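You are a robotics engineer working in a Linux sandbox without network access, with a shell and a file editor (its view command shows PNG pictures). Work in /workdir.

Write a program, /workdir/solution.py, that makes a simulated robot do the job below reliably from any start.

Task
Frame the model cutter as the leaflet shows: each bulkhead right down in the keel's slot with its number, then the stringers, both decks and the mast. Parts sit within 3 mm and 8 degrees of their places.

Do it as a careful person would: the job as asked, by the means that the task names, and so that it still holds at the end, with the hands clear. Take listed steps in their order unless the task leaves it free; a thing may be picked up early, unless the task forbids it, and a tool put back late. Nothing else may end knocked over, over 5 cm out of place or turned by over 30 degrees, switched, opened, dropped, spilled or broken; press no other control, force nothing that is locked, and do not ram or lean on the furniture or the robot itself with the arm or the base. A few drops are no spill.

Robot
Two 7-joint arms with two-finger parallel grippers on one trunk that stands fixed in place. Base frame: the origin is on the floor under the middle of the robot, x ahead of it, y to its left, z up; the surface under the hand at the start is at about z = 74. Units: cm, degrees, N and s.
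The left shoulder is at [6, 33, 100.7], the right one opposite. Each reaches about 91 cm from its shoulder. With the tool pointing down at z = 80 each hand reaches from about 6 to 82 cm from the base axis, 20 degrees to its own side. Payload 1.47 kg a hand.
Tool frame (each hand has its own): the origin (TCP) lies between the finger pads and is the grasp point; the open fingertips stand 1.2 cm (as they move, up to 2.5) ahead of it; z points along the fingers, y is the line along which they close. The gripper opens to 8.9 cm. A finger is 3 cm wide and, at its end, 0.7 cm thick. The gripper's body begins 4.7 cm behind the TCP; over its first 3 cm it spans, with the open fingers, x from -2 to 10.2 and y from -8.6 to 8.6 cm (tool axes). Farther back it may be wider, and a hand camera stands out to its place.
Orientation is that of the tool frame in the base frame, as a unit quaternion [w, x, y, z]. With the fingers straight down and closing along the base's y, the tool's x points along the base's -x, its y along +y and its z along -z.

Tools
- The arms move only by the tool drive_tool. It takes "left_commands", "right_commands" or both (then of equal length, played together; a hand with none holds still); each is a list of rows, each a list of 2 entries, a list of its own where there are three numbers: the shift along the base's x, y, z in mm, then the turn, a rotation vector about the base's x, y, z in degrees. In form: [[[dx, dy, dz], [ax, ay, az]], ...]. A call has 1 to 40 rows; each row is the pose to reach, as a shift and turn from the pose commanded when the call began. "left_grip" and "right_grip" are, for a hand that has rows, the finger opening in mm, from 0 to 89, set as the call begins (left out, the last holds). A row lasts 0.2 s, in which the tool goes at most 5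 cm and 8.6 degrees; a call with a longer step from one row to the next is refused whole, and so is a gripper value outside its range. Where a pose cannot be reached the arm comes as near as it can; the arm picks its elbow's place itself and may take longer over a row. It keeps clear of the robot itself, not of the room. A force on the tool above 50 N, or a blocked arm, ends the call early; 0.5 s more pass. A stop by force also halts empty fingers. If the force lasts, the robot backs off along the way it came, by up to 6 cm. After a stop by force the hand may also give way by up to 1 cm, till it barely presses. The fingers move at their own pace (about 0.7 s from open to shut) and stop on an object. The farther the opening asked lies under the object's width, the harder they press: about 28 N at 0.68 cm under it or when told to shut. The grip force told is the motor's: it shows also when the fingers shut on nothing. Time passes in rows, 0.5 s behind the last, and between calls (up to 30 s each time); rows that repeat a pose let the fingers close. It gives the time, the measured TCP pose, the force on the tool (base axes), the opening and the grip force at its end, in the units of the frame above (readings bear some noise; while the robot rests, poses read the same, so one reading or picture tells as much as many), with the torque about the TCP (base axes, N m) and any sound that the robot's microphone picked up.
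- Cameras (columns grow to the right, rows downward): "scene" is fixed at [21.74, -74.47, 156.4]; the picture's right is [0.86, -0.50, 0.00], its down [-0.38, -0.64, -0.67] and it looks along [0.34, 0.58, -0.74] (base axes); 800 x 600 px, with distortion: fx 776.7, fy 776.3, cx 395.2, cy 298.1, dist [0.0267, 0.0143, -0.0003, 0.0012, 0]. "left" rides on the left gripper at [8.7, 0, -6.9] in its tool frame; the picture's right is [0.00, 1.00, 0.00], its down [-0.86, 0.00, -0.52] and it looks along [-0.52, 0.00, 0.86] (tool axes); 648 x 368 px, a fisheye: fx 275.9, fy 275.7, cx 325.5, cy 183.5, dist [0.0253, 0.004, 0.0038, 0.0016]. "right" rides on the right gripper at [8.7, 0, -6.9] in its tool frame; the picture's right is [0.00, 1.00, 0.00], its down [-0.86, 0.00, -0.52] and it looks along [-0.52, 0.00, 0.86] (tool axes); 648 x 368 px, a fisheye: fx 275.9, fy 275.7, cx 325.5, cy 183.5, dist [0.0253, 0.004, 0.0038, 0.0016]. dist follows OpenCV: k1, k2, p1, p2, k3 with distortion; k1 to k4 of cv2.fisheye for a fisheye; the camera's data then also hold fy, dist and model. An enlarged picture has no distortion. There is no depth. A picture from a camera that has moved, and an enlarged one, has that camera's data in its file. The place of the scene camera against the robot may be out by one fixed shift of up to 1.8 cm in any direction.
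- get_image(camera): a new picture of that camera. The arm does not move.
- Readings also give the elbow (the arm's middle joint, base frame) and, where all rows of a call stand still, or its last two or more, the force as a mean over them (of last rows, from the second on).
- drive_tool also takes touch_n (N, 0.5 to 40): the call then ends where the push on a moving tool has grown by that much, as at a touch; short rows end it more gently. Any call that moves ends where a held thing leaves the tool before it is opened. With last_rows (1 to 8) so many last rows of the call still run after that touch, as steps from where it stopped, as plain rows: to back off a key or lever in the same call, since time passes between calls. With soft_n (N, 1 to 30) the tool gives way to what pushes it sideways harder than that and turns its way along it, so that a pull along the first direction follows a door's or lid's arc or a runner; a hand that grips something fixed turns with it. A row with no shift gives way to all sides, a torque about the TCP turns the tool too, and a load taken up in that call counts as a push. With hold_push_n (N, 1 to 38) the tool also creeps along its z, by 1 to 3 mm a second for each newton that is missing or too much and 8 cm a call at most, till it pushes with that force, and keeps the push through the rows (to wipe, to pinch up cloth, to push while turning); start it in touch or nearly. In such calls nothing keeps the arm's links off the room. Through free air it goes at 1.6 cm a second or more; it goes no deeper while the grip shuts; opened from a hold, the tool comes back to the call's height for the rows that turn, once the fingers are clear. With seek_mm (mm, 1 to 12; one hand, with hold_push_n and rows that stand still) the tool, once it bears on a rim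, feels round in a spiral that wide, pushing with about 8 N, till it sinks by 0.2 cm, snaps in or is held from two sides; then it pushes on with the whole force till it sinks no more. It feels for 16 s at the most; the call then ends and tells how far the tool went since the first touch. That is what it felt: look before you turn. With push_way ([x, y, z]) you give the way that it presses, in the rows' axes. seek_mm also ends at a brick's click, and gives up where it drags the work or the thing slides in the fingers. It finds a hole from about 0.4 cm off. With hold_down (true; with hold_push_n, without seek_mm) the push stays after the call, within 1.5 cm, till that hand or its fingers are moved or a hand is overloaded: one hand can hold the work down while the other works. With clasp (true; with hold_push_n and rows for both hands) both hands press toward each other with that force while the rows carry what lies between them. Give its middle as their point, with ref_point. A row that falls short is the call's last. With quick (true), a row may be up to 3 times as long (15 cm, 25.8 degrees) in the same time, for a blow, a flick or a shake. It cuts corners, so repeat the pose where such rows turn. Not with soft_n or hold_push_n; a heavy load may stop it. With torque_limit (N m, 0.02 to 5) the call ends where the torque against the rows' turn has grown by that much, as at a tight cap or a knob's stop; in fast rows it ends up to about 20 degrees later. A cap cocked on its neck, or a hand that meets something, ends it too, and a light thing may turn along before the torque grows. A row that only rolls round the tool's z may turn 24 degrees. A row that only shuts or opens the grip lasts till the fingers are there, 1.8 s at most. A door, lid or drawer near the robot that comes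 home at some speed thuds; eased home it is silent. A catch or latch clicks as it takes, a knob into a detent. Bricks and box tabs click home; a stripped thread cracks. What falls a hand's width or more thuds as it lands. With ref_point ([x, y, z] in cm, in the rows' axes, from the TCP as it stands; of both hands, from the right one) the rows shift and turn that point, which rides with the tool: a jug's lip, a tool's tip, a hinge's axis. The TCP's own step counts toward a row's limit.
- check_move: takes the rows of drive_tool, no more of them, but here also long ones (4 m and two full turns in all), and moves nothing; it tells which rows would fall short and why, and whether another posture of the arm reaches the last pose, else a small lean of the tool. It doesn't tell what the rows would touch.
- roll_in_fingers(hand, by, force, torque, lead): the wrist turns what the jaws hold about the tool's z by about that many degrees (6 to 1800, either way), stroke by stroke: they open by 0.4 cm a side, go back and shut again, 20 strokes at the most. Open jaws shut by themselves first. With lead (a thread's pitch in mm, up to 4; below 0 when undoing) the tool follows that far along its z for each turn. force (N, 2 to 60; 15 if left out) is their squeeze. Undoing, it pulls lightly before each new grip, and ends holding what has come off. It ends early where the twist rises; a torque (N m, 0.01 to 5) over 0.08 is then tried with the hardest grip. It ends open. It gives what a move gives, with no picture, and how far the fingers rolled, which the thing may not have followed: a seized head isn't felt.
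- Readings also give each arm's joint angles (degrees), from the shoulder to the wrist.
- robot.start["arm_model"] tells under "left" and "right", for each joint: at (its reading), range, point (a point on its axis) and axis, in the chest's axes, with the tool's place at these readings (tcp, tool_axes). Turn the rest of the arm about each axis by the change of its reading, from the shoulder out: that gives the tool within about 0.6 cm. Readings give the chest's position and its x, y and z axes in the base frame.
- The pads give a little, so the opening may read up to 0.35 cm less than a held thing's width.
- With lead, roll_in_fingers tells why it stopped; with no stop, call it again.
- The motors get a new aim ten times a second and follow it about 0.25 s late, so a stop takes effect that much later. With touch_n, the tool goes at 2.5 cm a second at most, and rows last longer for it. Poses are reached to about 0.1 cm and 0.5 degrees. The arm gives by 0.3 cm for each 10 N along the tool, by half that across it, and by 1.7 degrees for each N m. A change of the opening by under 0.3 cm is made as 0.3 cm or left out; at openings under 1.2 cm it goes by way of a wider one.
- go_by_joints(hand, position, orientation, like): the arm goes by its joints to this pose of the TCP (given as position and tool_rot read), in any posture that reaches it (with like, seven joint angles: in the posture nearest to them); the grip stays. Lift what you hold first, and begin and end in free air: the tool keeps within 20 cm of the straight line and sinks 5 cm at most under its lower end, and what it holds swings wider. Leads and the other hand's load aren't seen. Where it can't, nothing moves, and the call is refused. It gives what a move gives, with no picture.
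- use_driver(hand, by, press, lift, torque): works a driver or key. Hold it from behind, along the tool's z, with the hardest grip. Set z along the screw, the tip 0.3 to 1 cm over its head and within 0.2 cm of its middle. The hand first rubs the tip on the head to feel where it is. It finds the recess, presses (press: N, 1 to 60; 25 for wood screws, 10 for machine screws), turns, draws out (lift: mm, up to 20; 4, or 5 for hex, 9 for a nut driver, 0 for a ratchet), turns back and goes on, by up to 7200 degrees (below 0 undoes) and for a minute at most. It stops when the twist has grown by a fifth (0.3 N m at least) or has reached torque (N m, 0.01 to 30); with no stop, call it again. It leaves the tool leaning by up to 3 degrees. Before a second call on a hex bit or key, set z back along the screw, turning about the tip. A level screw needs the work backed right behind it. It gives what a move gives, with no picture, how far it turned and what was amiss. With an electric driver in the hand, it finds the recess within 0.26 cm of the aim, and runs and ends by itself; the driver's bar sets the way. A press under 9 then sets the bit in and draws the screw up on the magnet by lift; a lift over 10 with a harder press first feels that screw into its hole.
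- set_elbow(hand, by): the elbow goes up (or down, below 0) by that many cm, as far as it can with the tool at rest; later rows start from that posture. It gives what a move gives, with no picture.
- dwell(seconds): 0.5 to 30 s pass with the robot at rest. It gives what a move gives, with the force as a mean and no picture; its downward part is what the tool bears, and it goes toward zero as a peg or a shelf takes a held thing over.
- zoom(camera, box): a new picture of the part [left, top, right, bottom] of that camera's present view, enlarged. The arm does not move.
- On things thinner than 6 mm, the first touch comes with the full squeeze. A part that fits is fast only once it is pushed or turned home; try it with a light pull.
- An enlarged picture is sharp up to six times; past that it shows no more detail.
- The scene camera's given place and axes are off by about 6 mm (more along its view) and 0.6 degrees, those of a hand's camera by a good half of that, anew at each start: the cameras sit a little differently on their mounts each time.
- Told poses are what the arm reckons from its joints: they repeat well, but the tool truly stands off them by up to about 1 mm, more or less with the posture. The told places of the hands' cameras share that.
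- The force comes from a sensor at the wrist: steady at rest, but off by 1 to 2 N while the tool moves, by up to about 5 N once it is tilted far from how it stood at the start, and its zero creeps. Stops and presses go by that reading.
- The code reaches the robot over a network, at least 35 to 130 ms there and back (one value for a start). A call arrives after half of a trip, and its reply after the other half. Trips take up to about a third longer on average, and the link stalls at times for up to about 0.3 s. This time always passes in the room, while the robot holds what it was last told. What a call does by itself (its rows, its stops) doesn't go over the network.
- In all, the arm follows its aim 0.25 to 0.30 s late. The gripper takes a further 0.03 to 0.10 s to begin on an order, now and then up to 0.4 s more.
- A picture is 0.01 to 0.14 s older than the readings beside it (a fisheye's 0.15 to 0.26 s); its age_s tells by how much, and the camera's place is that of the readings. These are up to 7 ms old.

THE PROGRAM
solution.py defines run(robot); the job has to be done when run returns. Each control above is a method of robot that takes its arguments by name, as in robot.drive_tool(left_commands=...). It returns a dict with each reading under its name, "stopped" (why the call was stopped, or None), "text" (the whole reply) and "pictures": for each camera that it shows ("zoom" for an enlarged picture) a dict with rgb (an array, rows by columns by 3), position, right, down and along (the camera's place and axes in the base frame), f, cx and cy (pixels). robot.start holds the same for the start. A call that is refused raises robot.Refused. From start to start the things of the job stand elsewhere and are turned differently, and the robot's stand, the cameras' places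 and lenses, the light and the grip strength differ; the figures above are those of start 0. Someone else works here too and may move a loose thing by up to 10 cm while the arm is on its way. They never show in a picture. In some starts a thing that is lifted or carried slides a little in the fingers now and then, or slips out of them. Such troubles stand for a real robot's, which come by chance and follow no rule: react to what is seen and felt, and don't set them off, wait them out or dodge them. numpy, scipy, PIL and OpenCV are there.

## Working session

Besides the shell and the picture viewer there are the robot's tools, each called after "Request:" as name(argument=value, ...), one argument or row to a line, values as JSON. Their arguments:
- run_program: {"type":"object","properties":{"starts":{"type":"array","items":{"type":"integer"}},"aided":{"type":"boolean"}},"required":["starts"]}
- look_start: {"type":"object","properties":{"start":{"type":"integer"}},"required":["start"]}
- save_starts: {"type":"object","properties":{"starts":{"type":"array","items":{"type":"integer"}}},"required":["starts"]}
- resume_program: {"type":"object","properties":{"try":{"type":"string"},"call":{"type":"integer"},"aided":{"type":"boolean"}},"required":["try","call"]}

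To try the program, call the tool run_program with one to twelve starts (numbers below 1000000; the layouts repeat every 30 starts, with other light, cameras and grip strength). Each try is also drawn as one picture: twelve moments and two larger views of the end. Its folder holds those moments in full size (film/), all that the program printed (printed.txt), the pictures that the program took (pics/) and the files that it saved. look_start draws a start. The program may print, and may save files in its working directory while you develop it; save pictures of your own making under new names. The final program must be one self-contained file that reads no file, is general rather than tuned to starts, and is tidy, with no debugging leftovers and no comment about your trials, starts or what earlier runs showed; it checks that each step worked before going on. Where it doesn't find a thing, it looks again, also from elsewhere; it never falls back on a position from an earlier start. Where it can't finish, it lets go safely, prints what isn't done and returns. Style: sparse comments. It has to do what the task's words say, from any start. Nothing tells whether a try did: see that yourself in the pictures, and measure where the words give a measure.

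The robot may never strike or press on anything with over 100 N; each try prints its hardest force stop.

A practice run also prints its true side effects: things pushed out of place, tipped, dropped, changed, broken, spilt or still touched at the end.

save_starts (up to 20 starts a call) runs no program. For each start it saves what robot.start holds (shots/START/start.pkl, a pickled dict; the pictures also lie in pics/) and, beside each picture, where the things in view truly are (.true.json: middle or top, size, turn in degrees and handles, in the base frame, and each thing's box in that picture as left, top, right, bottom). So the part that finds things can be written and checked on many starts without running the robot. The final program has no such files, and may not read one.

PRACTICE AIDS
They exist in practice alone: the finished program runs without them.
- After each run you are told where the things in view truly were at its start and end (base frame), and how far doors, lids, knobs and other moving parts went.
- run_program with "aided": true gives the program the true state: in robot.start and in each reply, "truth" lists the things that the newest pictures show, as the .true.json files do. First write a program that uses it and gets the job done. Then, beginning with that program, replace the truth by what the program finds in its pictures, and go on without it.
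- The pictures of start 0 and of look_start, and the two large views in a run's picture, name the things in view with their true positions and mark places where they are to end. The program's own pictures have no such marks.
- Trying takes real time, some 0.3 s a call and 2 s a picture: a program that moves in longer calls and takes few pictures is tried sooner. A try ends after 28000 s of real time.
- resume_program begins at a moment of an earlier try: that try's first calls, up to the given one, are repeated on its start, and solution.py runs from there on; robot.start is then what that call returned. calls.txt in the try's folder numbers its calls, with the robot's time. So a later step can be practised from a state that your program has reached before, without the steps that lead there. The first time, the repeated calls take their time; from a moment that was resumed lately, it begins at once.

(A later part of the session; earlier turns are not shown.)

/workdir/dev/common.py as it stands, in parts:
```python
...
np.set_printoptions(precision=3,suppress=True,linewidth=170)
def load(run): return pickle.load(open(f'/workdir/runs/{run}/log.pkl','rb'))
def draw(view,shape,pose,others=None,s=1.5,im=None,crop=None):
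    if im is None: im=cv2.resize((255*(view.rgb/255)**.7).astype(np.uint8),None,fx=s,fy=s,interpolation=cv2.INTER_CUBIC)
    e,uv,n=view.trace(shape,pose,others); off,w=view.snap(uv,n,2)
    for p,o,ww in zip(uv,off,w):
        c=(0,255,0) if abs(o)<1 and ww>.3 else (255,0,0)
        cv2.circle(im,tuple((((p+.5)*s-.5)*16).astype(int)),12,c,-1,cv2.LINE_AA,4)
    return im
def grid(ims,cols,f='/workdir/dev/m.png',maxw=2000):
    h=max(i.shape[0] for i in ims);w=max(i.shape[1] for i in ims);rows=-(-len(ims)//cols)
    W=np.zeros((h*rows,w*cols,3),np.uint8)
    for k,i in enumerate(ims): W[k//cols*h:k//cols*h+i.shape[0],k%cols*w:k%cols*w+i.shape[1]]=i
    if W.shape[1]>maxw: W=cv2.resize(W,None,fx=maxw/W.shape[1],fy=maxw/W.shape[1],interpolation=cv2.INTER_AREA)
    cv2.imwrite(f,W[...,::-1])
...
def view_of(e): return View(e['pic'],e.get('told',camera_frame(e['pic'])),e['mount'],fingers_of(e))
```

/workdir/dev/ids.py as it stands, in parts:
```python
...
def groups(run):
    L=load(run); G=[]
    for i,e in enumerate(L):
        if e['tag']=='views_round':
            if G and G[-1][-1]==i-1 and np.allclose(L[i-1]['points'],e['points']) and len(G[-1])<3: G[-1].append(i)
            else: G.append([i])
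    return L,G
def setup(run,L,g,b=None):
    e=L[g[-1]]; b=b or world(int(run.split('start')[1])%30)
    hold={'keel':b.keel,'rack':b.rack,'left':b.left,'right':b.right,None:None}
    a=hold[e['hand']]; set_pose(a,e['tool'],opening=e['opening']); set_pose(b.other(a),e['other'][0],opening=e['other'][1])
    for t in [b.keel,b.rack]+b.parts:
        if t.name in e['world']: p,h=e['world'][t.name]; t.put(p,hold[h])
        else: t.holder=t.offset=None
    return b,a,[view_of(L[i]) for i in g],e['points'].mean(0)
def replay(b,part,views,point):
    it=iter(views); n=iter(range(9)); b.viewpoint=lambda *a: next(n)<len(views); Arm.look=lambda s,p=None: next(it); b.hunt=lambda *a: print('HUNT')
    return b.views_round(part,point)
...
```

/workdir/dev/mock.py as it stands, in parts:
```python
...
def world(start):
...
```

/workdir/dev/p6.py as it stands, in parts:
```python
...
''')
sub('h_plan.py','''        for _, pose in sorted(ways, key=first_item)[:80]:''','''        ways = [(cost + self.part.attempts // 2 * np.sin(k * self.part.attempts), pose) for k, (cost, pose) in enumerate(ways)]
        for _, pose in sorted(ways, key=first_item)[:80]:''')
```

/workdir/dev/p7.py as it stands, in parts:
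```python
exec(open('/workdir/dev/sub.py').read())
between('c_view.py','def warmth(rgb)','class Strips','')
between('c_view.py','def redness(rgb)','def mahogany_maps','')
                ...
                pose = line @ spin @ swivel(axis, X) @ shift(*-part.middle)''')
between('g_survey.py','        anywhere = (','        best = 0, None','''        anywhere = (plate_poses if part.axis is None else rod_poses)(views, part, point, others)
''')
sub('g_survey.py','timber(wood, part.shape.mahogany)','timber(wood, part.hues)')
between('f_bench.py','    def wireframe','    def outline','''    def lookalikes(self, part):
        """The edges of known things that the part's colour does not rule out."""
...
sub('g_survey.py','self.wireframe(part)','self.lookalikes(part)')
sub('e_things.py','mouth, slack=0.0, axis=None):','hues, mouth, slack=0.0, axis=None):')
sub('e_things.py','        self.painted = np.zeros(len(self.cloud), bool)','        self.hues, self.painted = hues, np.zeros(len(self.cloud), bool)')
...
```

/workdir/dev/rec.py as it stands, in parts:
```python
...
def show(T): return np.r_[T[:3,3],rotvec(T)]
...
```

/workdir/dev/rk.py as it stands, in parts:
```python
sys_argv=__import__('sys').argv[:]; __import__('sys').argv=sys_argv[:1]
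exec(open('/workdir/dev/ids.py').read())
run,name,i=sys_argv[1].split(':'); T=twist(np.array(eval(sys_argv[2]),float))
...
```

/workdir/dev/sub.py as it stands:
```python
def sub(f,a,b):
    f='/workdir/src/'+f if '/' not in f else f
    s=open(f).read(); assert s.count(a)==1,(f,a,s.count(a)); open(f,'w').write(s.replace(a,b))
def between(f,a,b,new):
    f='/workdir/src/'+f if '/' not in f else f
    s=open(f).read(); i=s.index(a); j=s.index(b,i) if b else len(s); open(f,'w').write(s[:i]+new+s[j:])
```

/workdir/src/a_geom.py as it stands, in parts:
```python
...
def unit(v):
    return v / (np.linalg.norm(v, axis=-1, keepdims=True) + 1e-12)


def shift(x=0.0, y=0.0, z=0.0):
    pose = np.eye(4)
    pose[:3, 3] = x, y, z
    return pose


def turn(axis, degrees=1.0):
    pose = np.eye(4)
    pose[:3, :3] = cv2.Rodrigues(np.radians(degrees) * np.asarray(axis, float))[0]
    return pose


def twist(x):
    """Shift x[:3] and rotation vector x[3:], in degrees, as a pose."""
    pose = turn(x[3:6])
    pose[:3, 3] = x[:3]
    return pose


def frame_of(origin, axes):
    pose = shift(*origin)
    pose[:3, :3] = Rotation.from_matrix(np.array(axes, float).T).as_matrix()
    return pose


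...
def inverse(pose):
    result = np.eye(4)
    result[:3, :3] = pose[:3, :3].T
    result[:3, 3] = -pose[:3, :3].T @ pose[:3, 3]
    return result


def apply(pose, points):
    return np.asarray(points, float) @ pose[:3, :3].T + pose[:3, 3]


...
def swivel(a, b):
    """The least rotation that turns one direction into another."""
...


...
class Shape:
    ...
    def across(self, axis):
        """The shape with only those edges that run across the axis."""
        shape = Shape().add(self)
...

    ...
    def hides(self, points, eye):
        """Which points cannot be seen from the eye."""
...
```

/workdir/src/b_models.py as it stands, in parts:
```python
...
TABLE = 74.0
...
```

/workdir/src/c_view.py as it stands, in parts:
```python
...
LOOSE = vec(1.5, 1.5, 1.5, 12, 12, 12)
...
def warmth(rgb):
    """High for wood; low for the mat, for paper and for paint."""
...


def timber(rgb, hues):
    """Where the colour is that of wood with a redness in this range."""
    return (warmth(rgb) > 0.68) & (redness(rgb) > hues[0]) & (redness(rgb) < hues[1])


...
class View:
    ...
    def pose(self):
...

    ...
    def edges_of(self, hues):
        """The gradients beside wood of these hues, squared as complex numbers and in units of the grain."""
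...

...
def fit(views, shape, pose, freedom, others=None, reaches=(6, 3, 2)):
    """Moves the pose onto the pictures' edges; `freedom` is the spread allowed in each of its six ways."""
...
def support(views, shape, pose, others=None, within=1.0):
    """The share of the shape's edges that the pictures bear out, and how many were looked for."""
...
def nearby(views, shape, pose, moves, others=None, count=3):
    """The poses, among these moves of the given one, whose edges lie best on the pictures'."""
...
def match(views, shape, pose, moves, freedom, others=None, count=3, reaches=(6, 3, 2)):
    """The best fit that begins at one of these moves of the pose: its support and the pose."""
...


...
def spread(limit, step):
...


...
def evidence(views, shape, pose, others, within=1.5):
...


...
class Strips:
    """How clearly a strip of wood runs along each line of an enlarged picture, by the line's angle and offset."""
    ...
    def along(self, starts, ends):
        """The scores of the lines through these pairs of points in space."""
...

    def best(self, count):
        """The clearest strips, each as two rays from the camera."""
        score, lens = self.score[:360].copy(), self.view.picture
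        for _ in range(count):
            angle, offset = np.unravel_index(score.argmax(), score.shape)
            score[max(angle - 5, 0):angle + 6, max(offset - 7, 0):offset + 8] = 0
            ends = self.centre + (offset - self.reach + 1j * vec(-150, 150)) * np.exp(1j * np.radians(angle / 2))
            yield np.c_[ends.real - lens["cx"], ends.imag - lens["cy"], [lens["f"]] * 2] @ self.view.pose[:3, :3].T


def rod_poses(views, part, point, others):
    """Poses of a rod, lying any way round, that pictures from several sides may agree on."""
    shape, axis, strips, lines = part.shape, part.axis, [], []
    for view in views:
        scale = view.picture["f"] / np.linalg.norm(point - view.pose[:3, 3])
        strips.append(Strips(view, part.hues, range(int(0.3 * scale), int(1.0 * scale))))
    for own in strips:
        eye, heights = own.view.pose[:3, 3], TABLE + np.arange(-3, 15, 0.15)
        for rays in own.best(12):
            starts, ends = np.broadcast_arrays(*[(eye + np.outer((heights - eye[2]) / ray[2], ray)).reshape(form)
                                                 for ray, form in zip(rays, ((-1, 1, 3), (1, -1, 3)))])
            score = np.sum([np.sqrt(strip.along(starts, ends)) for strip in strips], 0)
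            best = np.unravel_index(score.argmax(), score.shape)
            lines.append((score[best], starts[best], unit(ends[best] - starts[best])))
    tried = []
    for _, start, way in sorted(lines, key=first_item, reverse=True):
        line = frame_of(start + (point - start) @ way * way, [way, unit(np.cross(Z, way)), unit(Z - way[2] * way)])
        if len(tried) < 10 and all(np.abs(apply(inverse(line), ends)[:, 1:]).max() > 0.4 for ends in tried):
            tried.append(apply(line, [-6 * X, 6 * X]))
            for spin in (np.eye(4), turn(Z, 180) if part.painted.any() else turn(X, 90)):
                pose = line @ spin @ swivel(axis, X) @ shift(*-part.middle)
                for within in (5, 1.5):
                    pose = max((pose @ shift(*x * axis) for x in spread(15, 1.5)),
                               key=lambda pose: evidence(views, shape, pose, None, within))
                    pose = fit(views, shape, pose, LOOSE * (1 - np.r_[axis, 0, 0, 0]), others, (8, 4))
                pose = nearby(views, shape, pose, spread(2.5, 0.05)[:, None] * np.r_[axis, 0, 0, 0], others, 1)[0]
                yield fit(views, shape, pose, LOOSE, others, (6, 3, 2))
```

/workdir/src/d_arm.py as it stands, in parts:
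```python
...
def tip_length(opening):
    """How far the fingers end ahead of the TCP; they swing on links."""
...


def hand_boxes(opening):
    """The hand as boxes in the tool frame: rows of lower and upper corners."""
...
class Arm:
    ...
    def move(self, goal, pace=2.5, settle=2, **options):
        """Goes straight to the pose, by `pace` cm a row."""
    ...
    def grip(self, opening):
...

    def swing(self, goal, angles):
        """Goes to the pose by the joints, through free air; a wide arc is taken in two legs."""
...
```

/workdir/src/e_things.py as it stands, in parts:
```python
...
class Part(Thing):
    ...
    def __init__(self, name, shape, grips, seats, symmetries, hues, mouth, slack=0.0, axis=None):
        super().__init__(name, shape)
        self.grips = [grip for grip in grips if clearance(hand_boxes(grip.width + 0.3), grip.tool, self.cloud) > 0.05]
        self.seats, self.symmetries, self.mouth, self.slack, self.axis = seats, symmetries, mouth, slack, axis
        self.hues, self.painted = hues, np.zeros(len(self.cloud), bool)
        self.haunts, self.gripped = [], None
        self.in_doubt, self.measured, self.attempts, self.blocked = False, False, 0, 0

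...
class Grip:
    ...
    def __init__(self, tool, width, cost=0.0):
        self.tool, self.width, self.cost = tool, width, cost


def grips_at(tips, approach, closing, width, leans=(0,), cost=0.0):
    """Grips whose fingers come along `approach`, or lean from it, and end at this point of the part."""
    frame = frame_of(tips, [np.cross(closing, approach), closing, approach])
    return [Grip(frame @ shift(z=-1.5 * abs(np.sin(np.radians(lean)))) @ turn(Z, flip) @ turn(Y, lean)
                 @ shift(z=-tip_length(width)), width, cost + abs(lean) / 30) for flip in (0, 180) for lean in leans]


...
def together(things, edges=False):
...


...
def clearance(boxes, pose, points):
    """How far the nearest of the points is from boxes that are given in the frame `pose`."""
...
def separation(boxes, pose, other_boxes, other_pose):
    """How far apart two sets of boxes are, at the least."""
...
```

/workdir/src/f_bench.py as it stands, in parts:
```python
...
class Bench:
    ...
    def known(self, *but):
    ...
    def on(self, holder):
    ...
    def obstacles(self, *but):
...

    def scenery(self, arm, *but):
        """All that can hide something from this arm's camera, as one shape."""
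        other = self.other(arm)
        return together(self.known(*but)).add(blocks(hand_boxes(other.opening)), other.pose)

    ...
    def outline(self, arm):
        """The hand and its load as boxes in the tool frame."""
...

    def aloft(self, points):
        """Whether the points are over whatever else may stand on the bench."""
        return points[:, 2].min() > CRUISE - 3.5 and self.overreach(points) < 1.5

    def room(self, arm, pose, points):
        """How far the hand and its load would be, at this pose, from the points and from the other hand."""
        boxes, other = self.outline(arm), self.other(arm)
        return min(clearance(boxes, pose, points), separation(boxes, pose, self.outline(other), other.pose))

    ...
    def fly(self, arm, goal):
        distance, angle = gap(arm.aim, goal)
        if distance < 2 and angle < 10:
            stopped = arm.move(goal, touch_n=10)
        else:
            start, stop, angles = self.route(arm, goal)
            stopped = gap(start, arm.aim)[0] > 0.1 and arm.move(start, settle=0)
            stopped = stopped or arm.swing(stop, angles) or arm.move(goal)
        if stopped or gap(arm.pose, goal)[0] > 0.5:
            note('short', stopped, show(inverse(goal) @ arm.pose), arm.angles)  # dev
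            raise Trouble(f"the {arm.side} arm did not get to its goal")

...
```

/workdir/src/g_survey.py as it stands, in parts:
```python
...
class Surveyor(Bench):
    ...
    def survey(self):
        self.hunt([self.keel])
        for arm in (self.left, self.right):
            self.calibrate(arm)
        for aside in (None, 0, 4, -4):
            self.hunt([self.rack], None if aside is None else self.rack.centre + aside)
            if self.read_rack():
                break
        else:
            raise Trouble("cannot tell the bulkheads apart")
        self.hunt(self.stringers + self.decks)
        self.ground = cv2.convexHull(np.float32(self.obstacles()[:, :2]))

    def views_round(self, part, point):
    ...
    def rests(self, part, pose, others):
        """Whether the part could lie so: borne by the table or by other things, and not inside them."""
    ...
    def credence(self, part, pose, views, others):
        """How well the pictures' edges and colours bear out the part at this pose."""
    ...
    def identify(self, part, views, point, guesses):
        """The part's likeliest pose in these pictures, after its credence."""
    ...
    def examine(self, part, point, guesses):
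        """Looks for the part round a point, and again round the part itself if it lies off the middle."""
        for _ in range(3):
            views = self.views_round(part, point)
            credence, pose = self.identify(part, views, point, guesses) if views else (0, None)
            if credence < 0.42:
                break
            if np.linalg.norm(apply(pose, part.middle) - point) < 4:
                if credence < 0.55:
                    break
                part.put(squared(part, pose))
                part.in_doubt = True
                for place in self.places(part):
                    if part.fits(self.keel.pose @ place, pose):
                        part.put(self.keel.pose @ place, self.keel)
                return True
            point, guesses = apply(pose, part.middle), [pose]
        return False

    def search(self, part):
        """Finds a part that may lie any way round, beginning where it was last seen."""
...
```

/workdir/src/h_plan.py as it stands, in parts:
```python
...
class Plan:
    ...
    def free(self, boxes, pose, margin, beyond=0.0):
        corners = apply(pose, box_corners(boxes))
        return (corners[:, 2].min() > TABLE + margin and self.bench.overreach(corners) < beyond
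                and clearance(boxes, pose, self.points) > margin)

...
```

```bash
cd /workdir; cat > /tmp/ed.py <<'E'
exec(open('/workdir/dev/sub.py').read())
# fence
sub('f_bench.py','''    def aloft(self, points):''','''    def fenced(self, boxes, pose):
        """How far the boxes are from the room past the bench's near right corner, where a tall chest stands."""
        x, y = (37, -47) if self.ground is None else self.ground.min((0, 1)) + (0.5, -0.5)
        return separation(boxes, pose, np.array([[(x - 90, y - 90, 0), (x, y, TABLE + 30)]]), np.eye(4))

    def aloft(self, points):''')
sub('f_bench.py','''        """How far the hand and its load would be, at this pose, from the points and from the other hand."""
        boxes, other = self.outline(arm), self.other(arm)
        return min(clearance(boxes, pose, points), separation(boxes, pose, self.outline(other), other.pose))''',
'''        """How far the hand and its load would be, at this pose, from the points, the chest and the other hand."""
        boxes, other = self.outline(arm), self.other(arm)
        return min(clearance(boxes, pose, points), self.fenced(boxes, pose) + 1,
                   separation(boxes, pose, self.outline(other), other.pose))''')
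sub('f_bench.py','''    def scenery(self''','''    def widen_ground(self):
        """The ground is as much of the table as the kit has been seen to cover."""
        points = np.float32(self.obstacles()[:, None, :2])
        self.ground = cv2.convexHull(points if self.ground is None else np.r_[self.ground, points])

    def scenery(self''')
sub('f_bench.py','arm.swing(stop, angles) or arm.move(goal)','arm.swing(stop, angles) or arm.move(goal, touch_n=12)')
sub('g_survey.py','''        self.ground = cv2.convexHull(np.float32(self.obstacles()[:, :2]))
''','''        self.widen_ground()
''')
sub('g_survey.py','''                part.in_doubt = True
''','''                part.in_doubt = True
                self.widen_ground()
''')
sub('h_plan.py','''                and clearance(boxes, pose, self.points) > margin)''','''                and clearance(boxes, pose, self.points) > margin and self.bench.fenced(boxes, pose) > 0)''')
# colour
sub('c_view.py','''    """Where the colour is that of wood with a redness in this range."""
    return (warmth(rgb) > 0.68) & (''','''    """Where the colour is that of wood with a redness in this range; glare bleaches it."""
    return (warmth(rgb) > np.where(rgb[..., 0] > 248, 0.33, 0.68)) & (''')
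# pads
sub('e_things.py','''        self.grips = [grip for grip in grips if clearance(hand_boxes(grip.width + 0.3), grip.tool, self.cloud) > 0.05]''',
'''        self.grips = [grip for grip in grips if grip.suits(self.cloud)]''')
sub('e_things.py','''        self.tool, self.width, self.cost = tool, width, cost
''','''        self.tool, self.width, self.cost = tool, width, cost

    def suits(self, points):
        """Whether both pads, and nothing else of the hand, meet a part with these points."""
        x, y, z = apply(inverse(self.tool), points).T
        between = y[(np.abs(x) < 1.4) & (np.abs(z - tip_length(self.width) + 1.65) < 1.45)]
        return (min(between.max(initial=0), -between.min(initial=0)) > self.width / 2 - 0.12
                and clearance(hand_boxes(self.width + 0.3), self.tool, points) > 0.05)
''')
E
cat > /tmp/cnt.py <<'E'
exec(open('/workdir/dev/mock.py').read())
b=world(0); print([len(p.grips) for p in b.parts])
print([sum(g.width>3 for g in p.grips) for p in b.parts])
E
python3 /tmp/cnt.py; python3 /tmp/ed.py; python3 /tmp/cnt.py
```

```text
[920, 1432, 840, 866, 874, 874, 850, 1026, 1182, 208, 208, 676, 480, 528]
[np.int64(660), np.int64(916), np.int64(272), np.int64(304), np.int64(312), np.int64(312), np.int64(288), np.int64(456), np.int64(836), 0, 0, np.int64(598), np.int64(366), 0]
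[756, 1160, 756, 794, 802, 778, 770, 834, 886, 208, 208, 496, 412, 528]
[np.int64(496), np.int64(644), np.int64(188), np.int64(232), np.int64(240), np.int64(216), np.int64(208), np.int64(264), np.int64(540), 0, 0, np.int64(418), np.int64(298), 0]
```

```bash
cd /workdir; cat > /tmp/ed.py <<'E'
exec(open('/workdir/dev/sub.py').read())
between('g_survey.py','    def rests(','    def credence(','''    def rests(self, part, pose, others):
        """Whether the part could lie so: borne by the table or by other things, and not inside them."""
        points = apply(pose, part.cloud)
        propped = cKDTree(self.obstacles(part)).query(points)[0] < 0.45
        borne, overhang = points[propped | (points[:, 2] < TABLE + 0.35), :2], 4 if propped.sum() > 15 else 1.5
        return (len(borne) > 0 and points[:, 2].min() > TABLE - 0.35 and others.hides(points, points + 0.001).mean() < 0.3
                and cv2.pointPolygonTest(cv2.convexHull(np.float32(borne)), points.mean(0)[:2], True) > -overhang)

''')
E
python3 /tmp/ed.py; nproc; (python3 dev/ids.py 021_start12 mast 126-132; python3 dev/ids.py 021_start27 "bulkhead 1" 25-28) > dev/o1.txt 2>&1 & (python3 dev/ids.py 021_start25 "bulkhead 9" 60-70; python3 dev/rk.py "021_start9:bulkhead 3:33" "[43.8,0.4,78.0,9,9,-90]") > dev/o2.txt 2>&1; wait; cat dev/o1.txt dev/o2.txt | cut -c1-170; grep -n "bulkhead 9" runs/021_start25/notes.txt | head -8 | cut -c1-150
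```

```text
2
126 [ 41. -39.  77.] 0.00 0.00 [  0.37 312.  ] [ 32.03 -34.99  79.17  71.83  68.71 -67.99] 14s
129 [ 45. -32.  77.] 0.00 0.00 [  0.67 288.  ] [ 36.06 -28.3   81.56  71.99  66.5  -67.14] 13s
132 [ 45. -48.  77.] 0.51 0.00 [  0.68 114.  ] [  24.86  -57.76   74.57  123.27   -0.64 -130.03] 11s
25 [ 33. -10.  77.] 0.49 0.41 [  0.49 469.  ] [ 31.79 -14.26  78.   -59.99  39.06  71.38] 20s
28 [ 32. -14.  78.] 0.79 0.00 [  0.79 832.  ] [ 30.28  -9.57  75.67  92.89 -88.55 -51.22] 19s
62 [ 40. -11.  77.] 0.85 0.54 [  0.85 834.  ] [ 32.37 -10.8   75.61 -92.14 -89.31  50.99] 21s
65 [ 32. -11.  76.] 0.84 0.44 [  0.84 817.  ] [ 32.36 -10.8   75.59 -92.11 -89.13  51.07] 18s
68 [ 45. -16.  77.] 0.79 0.48 [  0.79 662.  ] [ 32.36 -10.8   75.6  -91.74 -89.43  51.15] 25s
0.1984304932735426
[(19, 20, 22), (25, 26, 144), (56, 31, 32)] (np.float64(0.17372881355932204), 236) -42.0
    [(3, 80, 232), (1, 68, 289), (9, 60, 279), (15, 53, 274), (14, 52, 268), (12, 48, 291), (5, 47, 269)]
[(3, 21, 112), (1, 25, 31), (0, 25, 22)] (np.float64(0.23270440251572327), 318) -22.999999999999993
    [(0, 84, 22), (1, 64, 23), (3, 30, 23), (4, 27, 51), (24, 26, 231), (18, 23, 115), (6, 21, 222)]
[(9, 31, 116), (1, 32, 89), (0, 33, 29)] (np.float64(0.1834319526627219), 338) -42.099999999999994
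    [(12, 78, 219), (24, 54, 245), (20, 51, 225), (17, 43, 222), (8, 41, 109), (22, 39, 55), (7, 39, 107)]
136:[60 645] PICK bulkhead 9 right 0.00 0.50 [0 0 -0.89 180 -0 -0] 0.06
137:[61 656] locate bulkhead 9 0.75 [-0.03 -0.02 0 0 0 0]
140:[61 668] PASS bulkhead 9 1.47 0.50 [0 -0 -6.76 0 0 180] [45.16 1.51 97 88.44 19.61 19.66]
145:[64 696]   identify bulkhead 9 True 0 False
146:[64 696]   identify bulkhead 9 False 0.85 [30 -10.72 74.22 -92.13 -89.32 50.99]
149:[67 737]   identify bulkhead 9 True 0 False
150:[67 737]   identify bulkhead 9 False 0.39 [43.78 -10.92 77.22 -46.21 -94.3 -96.24]
153:[70 778]   identify bulkhead 9 True 0 False
```

```bash
cd /workdir; cat > /tmp/b.py <<'E'
import sys; sys.argv=sys.argv[:1]
exec(open('/workdir/dev/ids.py').read())
run='021_start12'; L,G=groups(run); ims=[]
print([t for t in L[128]['truth'] if 'mast' in t['name']])
for i in (126,129):
    g=[g for g in G if g[0]==i][0]; b,a,views,point=setup(run,L,g); part=b.mast; part.holder=part.offset=None
    views=replay(b,part,views,point); others=together(b.known(part))
    P=list(rod_poses(views,part,point,others)); R=sorted(P,key=lambda p:-evidence(views,part.shape,p,others))
    for p in R[:3]: print(apply(p,[(0,0,0),(0,0,15)]).ravel(),support(views,part.shape,p,others,1.5),b.rests(part,p,others),support(views,part.shape.across(Z),p,others,1.5),b.credence(part,p,views,others))
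    ims+=[draw(v,part.shape,R[0],others,s=1,im=np.uint8(255*(v.rgb/255)**.7*np.where(v.blanked>0,.5,1)[...,None])) for v in views]
grid(ims,3)
E
python3 /tmp/b.py
```

```text
[{'name': 'wooden mast', 'centre': [41.0, -36.1, 83.8], 'size': [0.8, 0.8, 15.0], 'yaw': 90.0, 'tilt': 20, 'foot_top_z': [76.6, 91.0]}]
[ 31.943 -35.75   77.443  32.113 -20.77   76.702] (np.float64(0.6788990825688074), 218) True (np.float64(0.3181818181818182), 44) 0
[ 32.034 -20.803  76.701  32.024 -35.786  77.42 ] (np.float64(0.7061855670103093), 194) True (np.float64(0.4222222222222222), 45) 0
[ 31.947 -35.705  77.569  32.106 -20.74   76.561] (np.float64(0.6330275229357798), 218) True (np.float64(0.2727272727272727), 44) 0
[ 36.925 -21.483  76.529  36.796 -36.482  76.678] (np.float64(0.7331081081081081), 296) True (np.float64(0.2711864406779661), 59) 0
[ 36.191 -20.799  81.627  35.938 -35.796  81.5  ] (np.float64(0.6736111111111112), 288) False (np.float64(0.3111111111111111), 45) 0
[ 36.84  -28.738  76.569  37.056 -13.74   76.55 ] (np.float64(0.7655502392344498), 209) True (np.float64(0.25), 32) 0
```

View /workdir/dev/m.png

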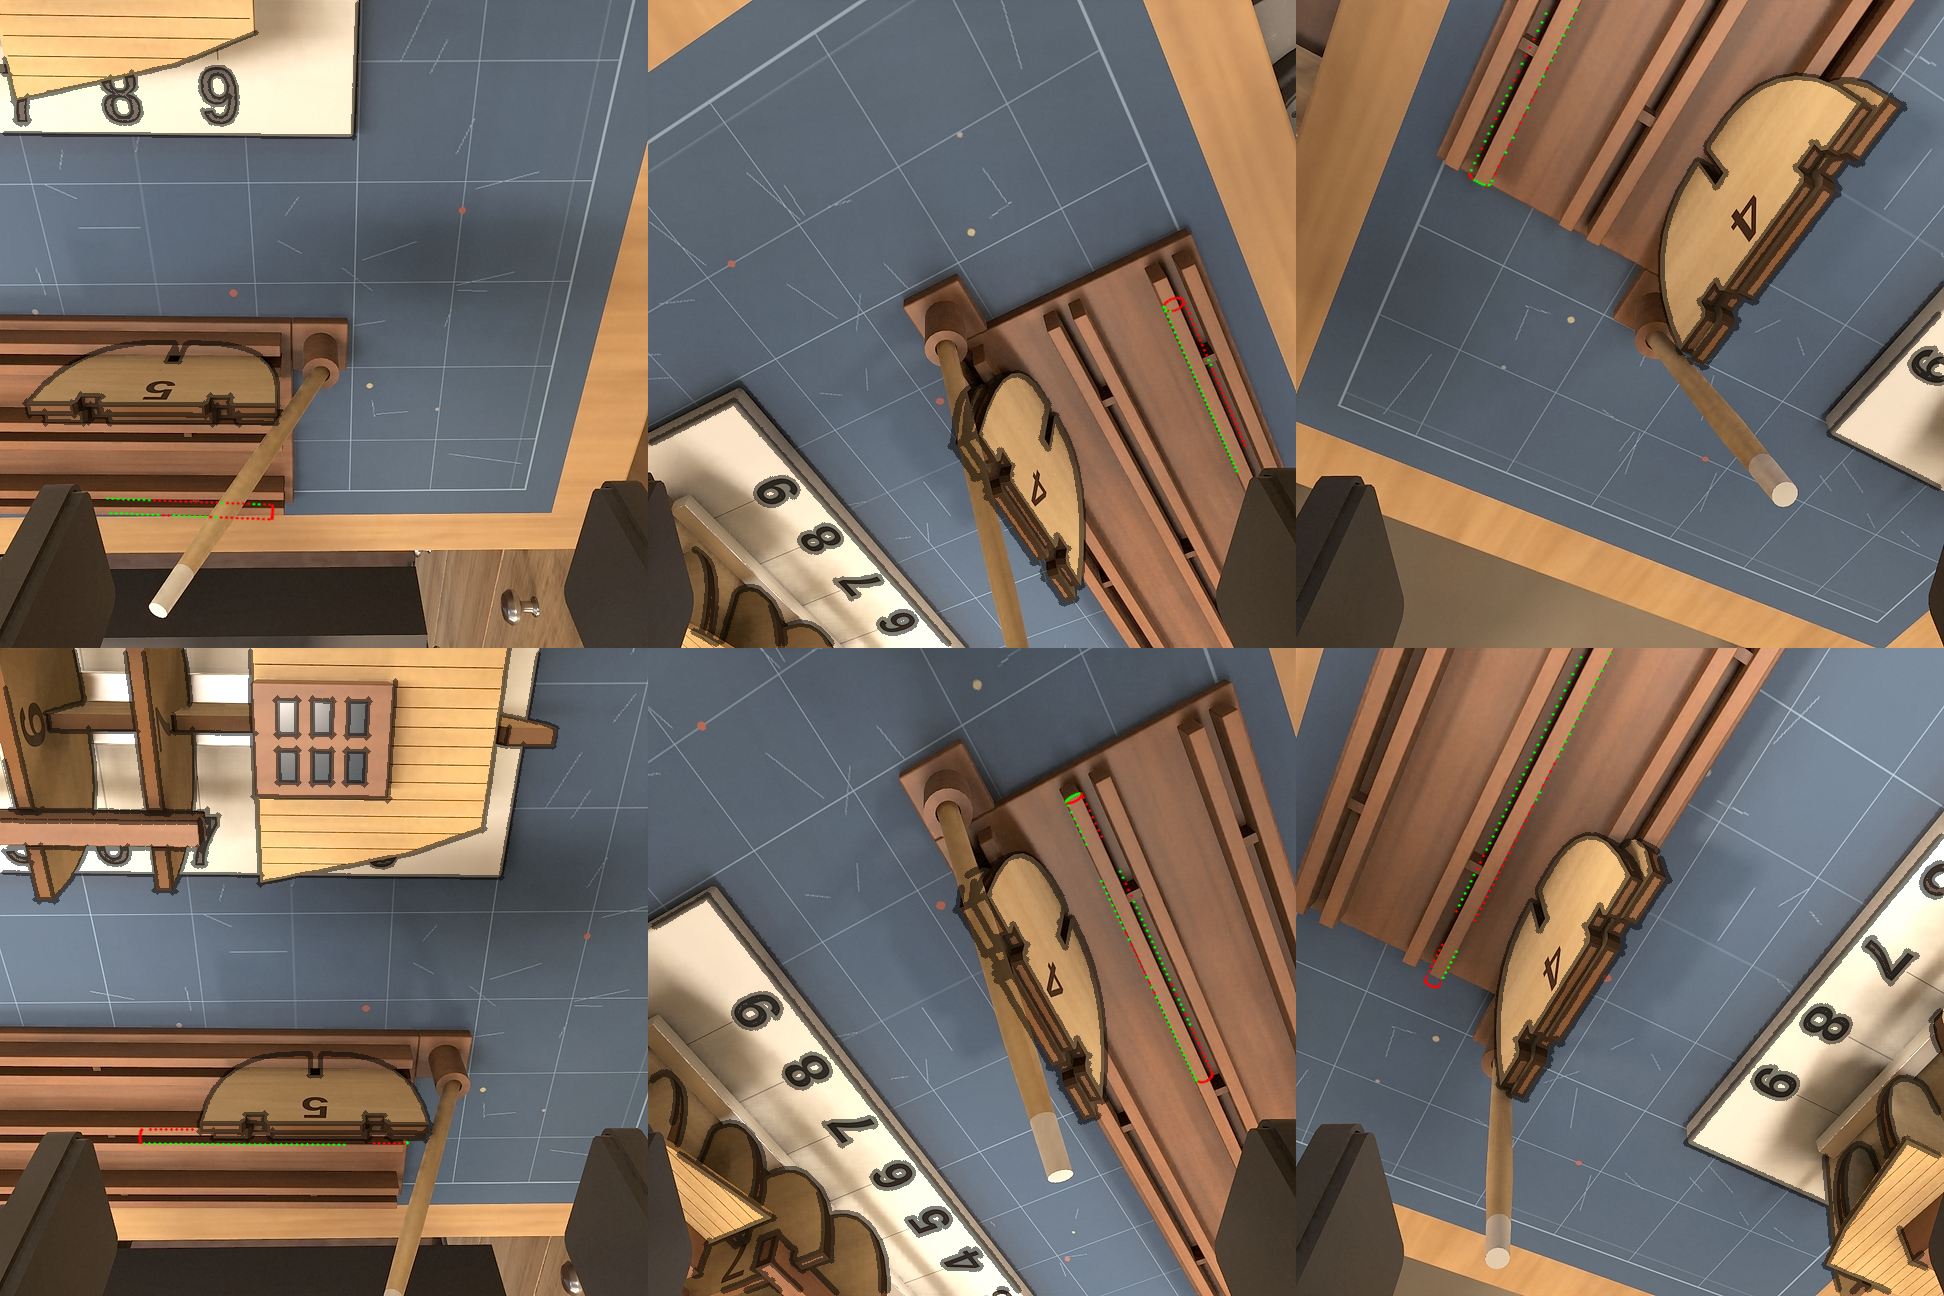

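```bash
cd /workdir; cat > /tmp/ed.py <<'E'
exec(open('/workdir/dev/sub.py').read())
sub('c_view.py','''each as two rays from the camera.''','''each as the normal of its plane through the camera.''')
sub('c_view.py','''            yield np.c_[ends.real - lens["cx"], ends.imag - lens["cy"], [lens["f"]] * 2] @ self.view.pose[:3, :3].T
''','''            rays = np.c_[ends.real - lens["cx"], ends.imag - lens["cy"], [lens["f"]] * 2]
            yield self.view.pose[:3, :3] @ unit(np.cross(*rays))
''')
between('c_view.py','''    for own in strips:
''','''    tried = []''','''    slopes, offsets = np.radians(np.arange(0, 180, 0.75))[:, None, None], spread(9, 0.15)[:, None]
    for own in strips:
        for normal in own.best(12):
            flatwise = unit(np.cross(Z, normal))
            ways = np.cos(slopes) * flatwise + np.sin(slopes) * np.cross(normal, flatwise)
            middles = point - (point - own.view.pose[:3, 3]) @ normal * normal + offsets * np.cross(normal, ways)
            score = np.sum([np.sqrt(strip.along(middles - 4 * ways, middles + 4 * ways)) for strip in strips], 0)
            best = np.unravel_index(score.argmax(), score.shape)
            lines.append((score[best], middles[best], ways[best[0], 0]))
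''')
sub('c_view.py','frame_of(start + (point - start) @ way * way, [','frame_of(middle, [')
sub('c_view.py','for _, start, way in sorted(lines','for _, middle, way in sorted(lines')
E
python3 /tmp/ed.py; cat > dev/reg.py <<'E'
import sys,re; A=sys.argv[:]; sys.argv=A[:1]
exec(open('/workdir/dev/ids.py').read())
kind,k,n=A[1],int(A[2]),int(A[3]); C=[]
for d in sorted(glob.glob('/workdir/runs/0*_start*')):
    run=os.path.basename(d)
    if int(run[:3])<17 or not os.path.exists(d+'/log.pkl'): continue
    last={}
    for l in open(d+'/notes.txt'):
        m=re.match(r'\[(\d+) \d+\]   identify (.*) (True|False) (\d\.\d+) \[(.*)\]',l)
        if m and float(m[4])>.68 and re.search(kind,m[2]):
            v=np.array(m[5].split(),float)
            if m[2] in last and np.linalg.norm(last[m[2]]-v[:3])<1.5: continue
            last[m[2]]=v[:3]; C.append((run,int(m[1]),m[2],float(m[4]),v))
for run,i,name,c0,v in C[k::n]:
    L,G=groups(run); g=[g for g in G if g[-1]==i]
    if not g: continue
    b,a,views,point=setup(run,L,g[0]); part=[p for p in b.parts if p.name==name][0]; part.holder=part.offset=None
    t=time.time(); views=replay(b,part,views,point); c,p=b.identify(part,views,point,[])
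    d=99 if p is None else np.linalg.norm(apply(p,part.middle)-apply(twist(v),part.middle))
    print(run,g[0][0],name,c0,f'{c:.2f} d={d:.2f} {time.time()-t:.0f}s','' if d<.3 and c>.55 else 'BAD',flush=True)
E
for k in 0 1; do timeout 570 python3 dev/reg.py "stringer|mast" $k 2 > dev/o$k.txt 2>&1 & done; wait; cat dev/o0.txt dev/o1.txt | cut -c1-100
```

```text
021_start1 83 first stringer 0.95 0.95 d=0.00 11s 
021_start12 89 first stringer 1.0 1.00 d=0.01 9s 
021_start19 89 first stringer 0.87 0.67 d=0.23 12s 
021_start25 184 first stringer 0.89 0.88 d=0.01 15s 
021_start27 103 first stringer 0.81 0.81 d=0.00 10s 
021_start27 246 mast 0.94 0.00 d=99.00 14s BAD
021_start3 131 mast 0.97 0.98 d=0.00 13s 
021_start4 118 mast 0.96 0.96 d=0.01 14s 
021_start9 184 mast 0.9 0.91 d=0.00 11s 
021_start9 201 mast 0.95 0.00 d=99.00 12s BAD
021_start1 120 mast 0.9 0.89 d=0.02 13s 
021_start19 74 first stringer 0.85 0.85 d=0.01 11s 
021_start19 122 mast 0.9 0.00 d=99.00 12s BAD
021_start25 305 mast 0.75 0.75 d=0.00 12s 
021_start27 233 mast 0.92 0.92 d=0.00 13s 
021_start3 81 first stringer 0.88 0.88 d=0.01 13s 
021_start4 81 first stringer 0.8 0.79 d=0.01 11s 
021_start9 135 first stringer 0.98 0.98 d=0.01 11s 
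021_start9 188 mast 0.93 0.93 d=0.01 14s 
```

```bash
cd /workdir; grep -h "^\[248 .*identify" runs/021_start27/notes.txt; grep -h "^\[203 .*identify" runs/021_start9/notes.txt;  grep -h "^\[124 .*identify" runs/021_start19/notes.txt; python3 /tmp/b.py
```

```text
[248 2431]   identify mast True 0.94 [57.08 -11.68 81.04 5.14 1.76 173.42]
[203 2334]   identify mast True 0.95 [57.34 -10.61 81 -0.19 0.08 -173.98]
[124 1270]   identify mast True 0.90 [48.61 -28.88 74.88 -2.72 3.21 -90.36]
[{'name': 'wooden mast', 'centre': [41.0, -36.1, 83.8], 'size': [0.8, 0.8, 15.0], 'yaw': 90.0, 'tilt': 20, 'foot_top_z': [76.6, 91.0]}]
[ 31.919 -35.884  77.064  32.135 -20.886  77.021] (np.float64(0.7737556561085973), 221) True (np.float64(0.29545454545454547), 44) 0
[ 32.021 -20.814  76.724  32.038 -35.799  77.402] (np.float64(0.7305699481865285), 193) True (np.float64(0.4318181818181818), 44) 0
[ 31.939 -35.74   77.461  32.101 -20.762  76.668] (np.float64(0.6301369863013698), 219) True (np.float64(0.3111111111111111), 45) 0
[ 36.189 -20.804  81.622  35.939 -35.801  81.504] (np.float64(0.6689655172413793), 290) False (np.float64(0.28888888888888886), 45) 0
[ 36.161 -19.082  79.526  35.811 -34.078  79.473] (np.float64(0.6263736263736264), 273) False (np.float64(0.22727272727272727), 44) 0
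[ 35.994 -32.632  81.563  36.246 -17.635  81.615] (np.float64(0.652), 250) False (np.float64(0.2222222222222222), 45) 0
```

```bash
cd /workdir; cat > /tmp/c.py <<'E'
import sys; sys.argv=sys.argv[:1]
exec(open('/workdir/dev/ids.py').read())
run='021_start12'; L,G=groups(run); ims=[]
for i in (126,129):
    g=[g for g in G if g[0]==i][0]; b,a,views,point=setup(run,L,g); part=b.mast; part.holder=part.offset=None
    views=replay(b,part,views,point); others=together(b.known(part))
    T=shift(41,-36.1,83.8)@turn(X,-20)@shift(z=-7.5); T=fit(views,part.shape,T,LOOSE,others,(16,8,4,2)); print(b.credence(part,T,views,others))
    A,B=apply(T,[(0,0,0),(0,0,15)])
    for v in views:
        scale = v.picture["f"] / np.linalg.norm(point - v.pose[:3, 3]); S=Strips(v,part.hues,range(int(.3*scale),int(scale))); eye=v.pose[:3,3]
        D=[max(abs((A-eye)@n),abs((B-eye)@n)) for n in S.best(40)]; print(' true',S.along(A[None],B[None]),'max',S.score.max(),'rank',np.argmin(D),min(D))
        ims.append(np.uint8(np.clip(np.abs(v.edges_of(part.hues))**.5*12,0,255))[...,None].repeat(3,2))
grid(ims,3)
E
python3 /tmp/c.py
```

```text
0.9446640316205533
 true [71.188] max 467.27014 rank 16 4.497912247864636
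 true [113.513] max 168.05336 rank 2 0.051452764774510336
 true [77.165] max 146.15993 rank 22 0.039778425262703046
0.9918032786885246
 true [109.035] max 425.8934 rank 21 5.085409068900591
 true [117.502] max 211.44148 rank 3 0.05811204385730838
 true [80.897] max 185.93358 rank 24 0.10869599102384798
```

```bash
cd /workdir; cat > /tmp/ed.py <<'E'
exec(open('/workdir/dev/sub.py').read())
between('c_view.py','def rod_poses(',None,'''def rod_lines(strips, point, slopes, count):
    """Lines with these slopes that pass near the point and along a strip in each picture, as frames with x along them."""
    slopes, offsets, lines = np.radians(slopes)[:, None, None], spread(9, 0.15)[:, None], []
    for own in strips:
        for normal in own.best(12):
            flatwise = unit(np.cross(Z, normal))
            ways = np.cos(slopes) * flatwise + np.sin(slopes) * np.cross(normal, flatwise)
            middles = point - (point - own.view.pose[:3, 3]) @ normal * normal + offsets * np.cross(normal, ways)
            score = np.sum([np.sqrt(strip.along(middles - 4 * ways, middles + 4 * ways)) for strip in strips], 0)
            best = np.unravel_index(score.argmax(), score.shape)
            way = ways[best[0], 0]
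            lines.append((score[best], frame_of(middles[best], [way, unit(np.cross(Z, way)), unit(Z - way[2] * way)])))
    kept = []
    for _, line in sorted(lines, key=first_item, reverse=True):
        if all(np.abs(apply(inverse(line) @ other, [-6 * X, 6 * X])[:, 1:]).max() > 0.4 for other in kept):
            kept.append(line)
    return kept[:count]


def rod_poses(views, part, point, others):
    """Poses of a rod, lying any way round, that pictures from several sides may agree on."""
    shape, axis, strips = part.shape, part.axis, []
    for view in views:
        scale = view.picture["f"] / np.linalg.norm(point - view.pose[:3, 3])
        strips.append(Strips(view, part.hues, range(int(0.3 * scale), int(1.0 * scale))))
    lines = rod_lines(strips, point, spread(27, 0.6), 10) + rod_lines(strips, point, 90.3 + spread(63, 1), 4)
    for line, spin in itertools.product(lines, (np.eye(4), turn(Z, 180) if part.painted.any() else turn(X, 90))):
        pose = line @ spin @ swivel(axis, X) @ shift(*-part.middle)
        for within in (5, 1.5):
            pose = max((pose @ shift(*x * axis) for x in spread(15, 1.5)),
                       key=lambda pose: evidence(views, shape, pose, None, within))
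            pose = fit(views, shape, pose, LOOSE * (1 - np.r_[axis, 0, 0, 0]), others, (8, 4))
        pose = nearby(views, shape, pose, spread(2.5, 0.05)[:, None] * np.r_[axis, 0, 0, 0], others, 1)[0]
        yield fit(views, shape, pose, LOOSE, others, (6, 3, 2))
''')
E
python3 /tmp/ed.py; python3 /tmp/b.py | cut -c1-200; for k in 0 1; do timeout 500 python3 dev/reg.py "stringer|mast" $k 2 > dev/o$k.txt 2>&1 & done; wait; cat dev/o0.txt dev/o1.txt | cut -c1-100
```

```text
[{'name': 'wooden mast', 'centre': [41.0, -36.1, 83.8], 'size': [0.8, 0.8, 15.0], 'yaw': 90.0, 'tilt': 20, 'foot_top_z': [76.6, 91.0]}]
[ 31.919 -35.884  77.064  32.135 -20.886  77.021] (np.float64(0.7737556561085973), 221) True (np.float64(0.29545454545454547), 44) 0
[ 32.021 -20.814  76.724  32.038 -35.799  77.402] (np.float64(0.7305699481865285), 193) True (np.float64(0.4318181818181818), 44) 0
[ 35.166 -37.289  79.349  35.401 -22.291  79.346] (np.float64(0.5437956204379562), 274) False (np.float64(0.29545454545454547), 44) 0
[ 40.984 -38.671  76.798  41.106 -33.586  90.909] (np.float64(0.9959016393442623), 244) True (np.float64(1.0), 45) 0.9959016393442623
[ 36.923 -21.483  76.518  36.792 -36.482  76.674] (np.float64(0.7449664429530202), 298) True (np.float64(0.3), 60) 0
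[ 41.097 -34.11   89.526  40.97  -39.155  75.401] (np.float64(0.8072289156626506), 249) True (np.float64(0.43859649122807015), 57) 0
021_start1 83 first stringer 0.95 0.95 d=0.00 12s 
021_start12 89 first stringer 1.0 1.00 d=0.01 16s 
021_start19 89 first stringer 0.87 0.67 d=0.23 14s 
021_start25 184 first stringer 0.89 0.88 d=0.01 18s 
021_start27 103 first stringer 0.81 0.81 d=0.00 14s 
021_start27 246 mast 0.94 0.00 d=99.00 16s BAD
021_start3 131 mast 0.97 0.97 d=0.00 17s 
021_start4 118 mast 0.96 0.96 d=0.01 15s 
021_start9 184 mast 0.9 0.92 d=0.00 15s 
021_start9 201 mast 0.95 0.00 d=99.00 15s BAD
021_start1 120 mast 0.9 0.89 d=0.02 18s 
021_start19 74 first stringer 0.85 0.85 d=0.01 15s 
021_start19 122 mast 0.9 0.40 d=12.79 16s BAD
021_start25 305 mast 0.75 0.76 d=0.00 18s 
021_start27 233 mast 0.92 0.92 d=0.00 15s 
021_start3 81 first stringer 0.88 0.88 d=0.01 13s 
021_start4 81 first stringer 0.8 0.79 d=0.01 13s 
021_start9 135 first stringer 0.98 0.98 d=0.01 16s 
021_start9 188 mast 0.93 0.93 d=0.01 15s 
```

```bash
cd /workdir; cat > /tmp/c.py <<'E'
import sys; sys.argv=sys.argv[:1]
exec(open('/workdir/dev/ids.py').read())
run='021_start9'; L,G=groups(run); ims=[]
for i in (33,36):
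    g=[g for g in G if g[0]==i][0]; b,a,views,point=setup(run,L,g); part=b.bulkheads[2]; part.holder=part.offset=None
    raw=[view_of(L[k]) for k in g]
    views=replay(b,part,views,point); others=together(b.known(part))
    T=shift(43.8,.4,78)@turn(Y,13)@turn(Z,90)@shift(*-part.middle); T=fit(raw,part.shape,T,LOOSE,others,(8,4,2)); print(show(T),b.credence(part,T,views,others),b.credence(part,T,raw,others))
    T2=fit(views,part.shape,T,LOOSE,others,(4,2)); print(show(T2),b.credence(part,T2,views,others))
    ims+=[draw(v,part.shape,T,others,s=1,im=np.uint8(255*(v.rgb/255)**.7*np.where(v.blanked>0,.5,1)[...,None]))[150:600] for v in views]
grid(ims,3)
E
python3 /tmp/c.py;  grep "identify bulkhead 3" runs/021_start9/notes.txt | grep -v "0 False" | head -12 | cut -c1-120
```

```text
[44.586  0.377 81.058 10.454 10.31  89.432] 0.7872867324226119 0.8805418719211823
[44.583  0.378 81.045 10.36  10.285 89.405] 0.775103625672288
[44.592  0.398 81.06  10.366 10.398 89.378] 0.7775994687339324 0.8691931540342298
[44.583  0.4   81.052 10.209 10.369 89.314] 0.7758403314955783
[35 267]   identify bulkhead 3 False 0.38 [44.97 0.61 81.05 8.64 19.6 92.09]
[38 311]   identify bulkhead 3 False 0.35 [44.88 1.01 81.6 24.03 -4.16 -86.54]
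[41 354]   identify bulkhead 3 False 0.29 [34.68 2.06 78.15 -78.79 65.76 54.77]
[44 400]   identify bulkhead 3 False 0.35 [45.23 33.12 79.94 -23.72 31.63 74.02]
[53 536]   identify bulkhead 3 False 0.36 [24.87 -11.58 74.14 -124.51 124.94 -4.67]
[74 835]   identify bulkhead 3 False 0.42 [70.63 5.53 80.21 -4.32 -25.07 107.51]
[80 917]   identify bulkhead 3 False 0.46 [58.17 -26.13 80.22 82.44 78.76 -44.46]
[83 957]   identify bulkhead 3 True 0.35 [58.14 -26.24 80.1 83.08 79.27 -43.28]
[83 957]   identify bulkhead 3 False 0.35 [58.14 -26.24 80.1 83.08 79.27 -43.28]
[92 1081]   identify bulkhead 3 False 0.28 [30.67 -48.63 78.31 -110.4 1.35 141.53]
[95 1121]   identify bulkhead 3 False 0.41 [40.58 -39.09 77.21 23.64 95.91 69.95]
[98 1162]   identify bulkhead 3 False 0.20 [49.44 -48.13 78.61 -0.63 -95.83 4.29]
```

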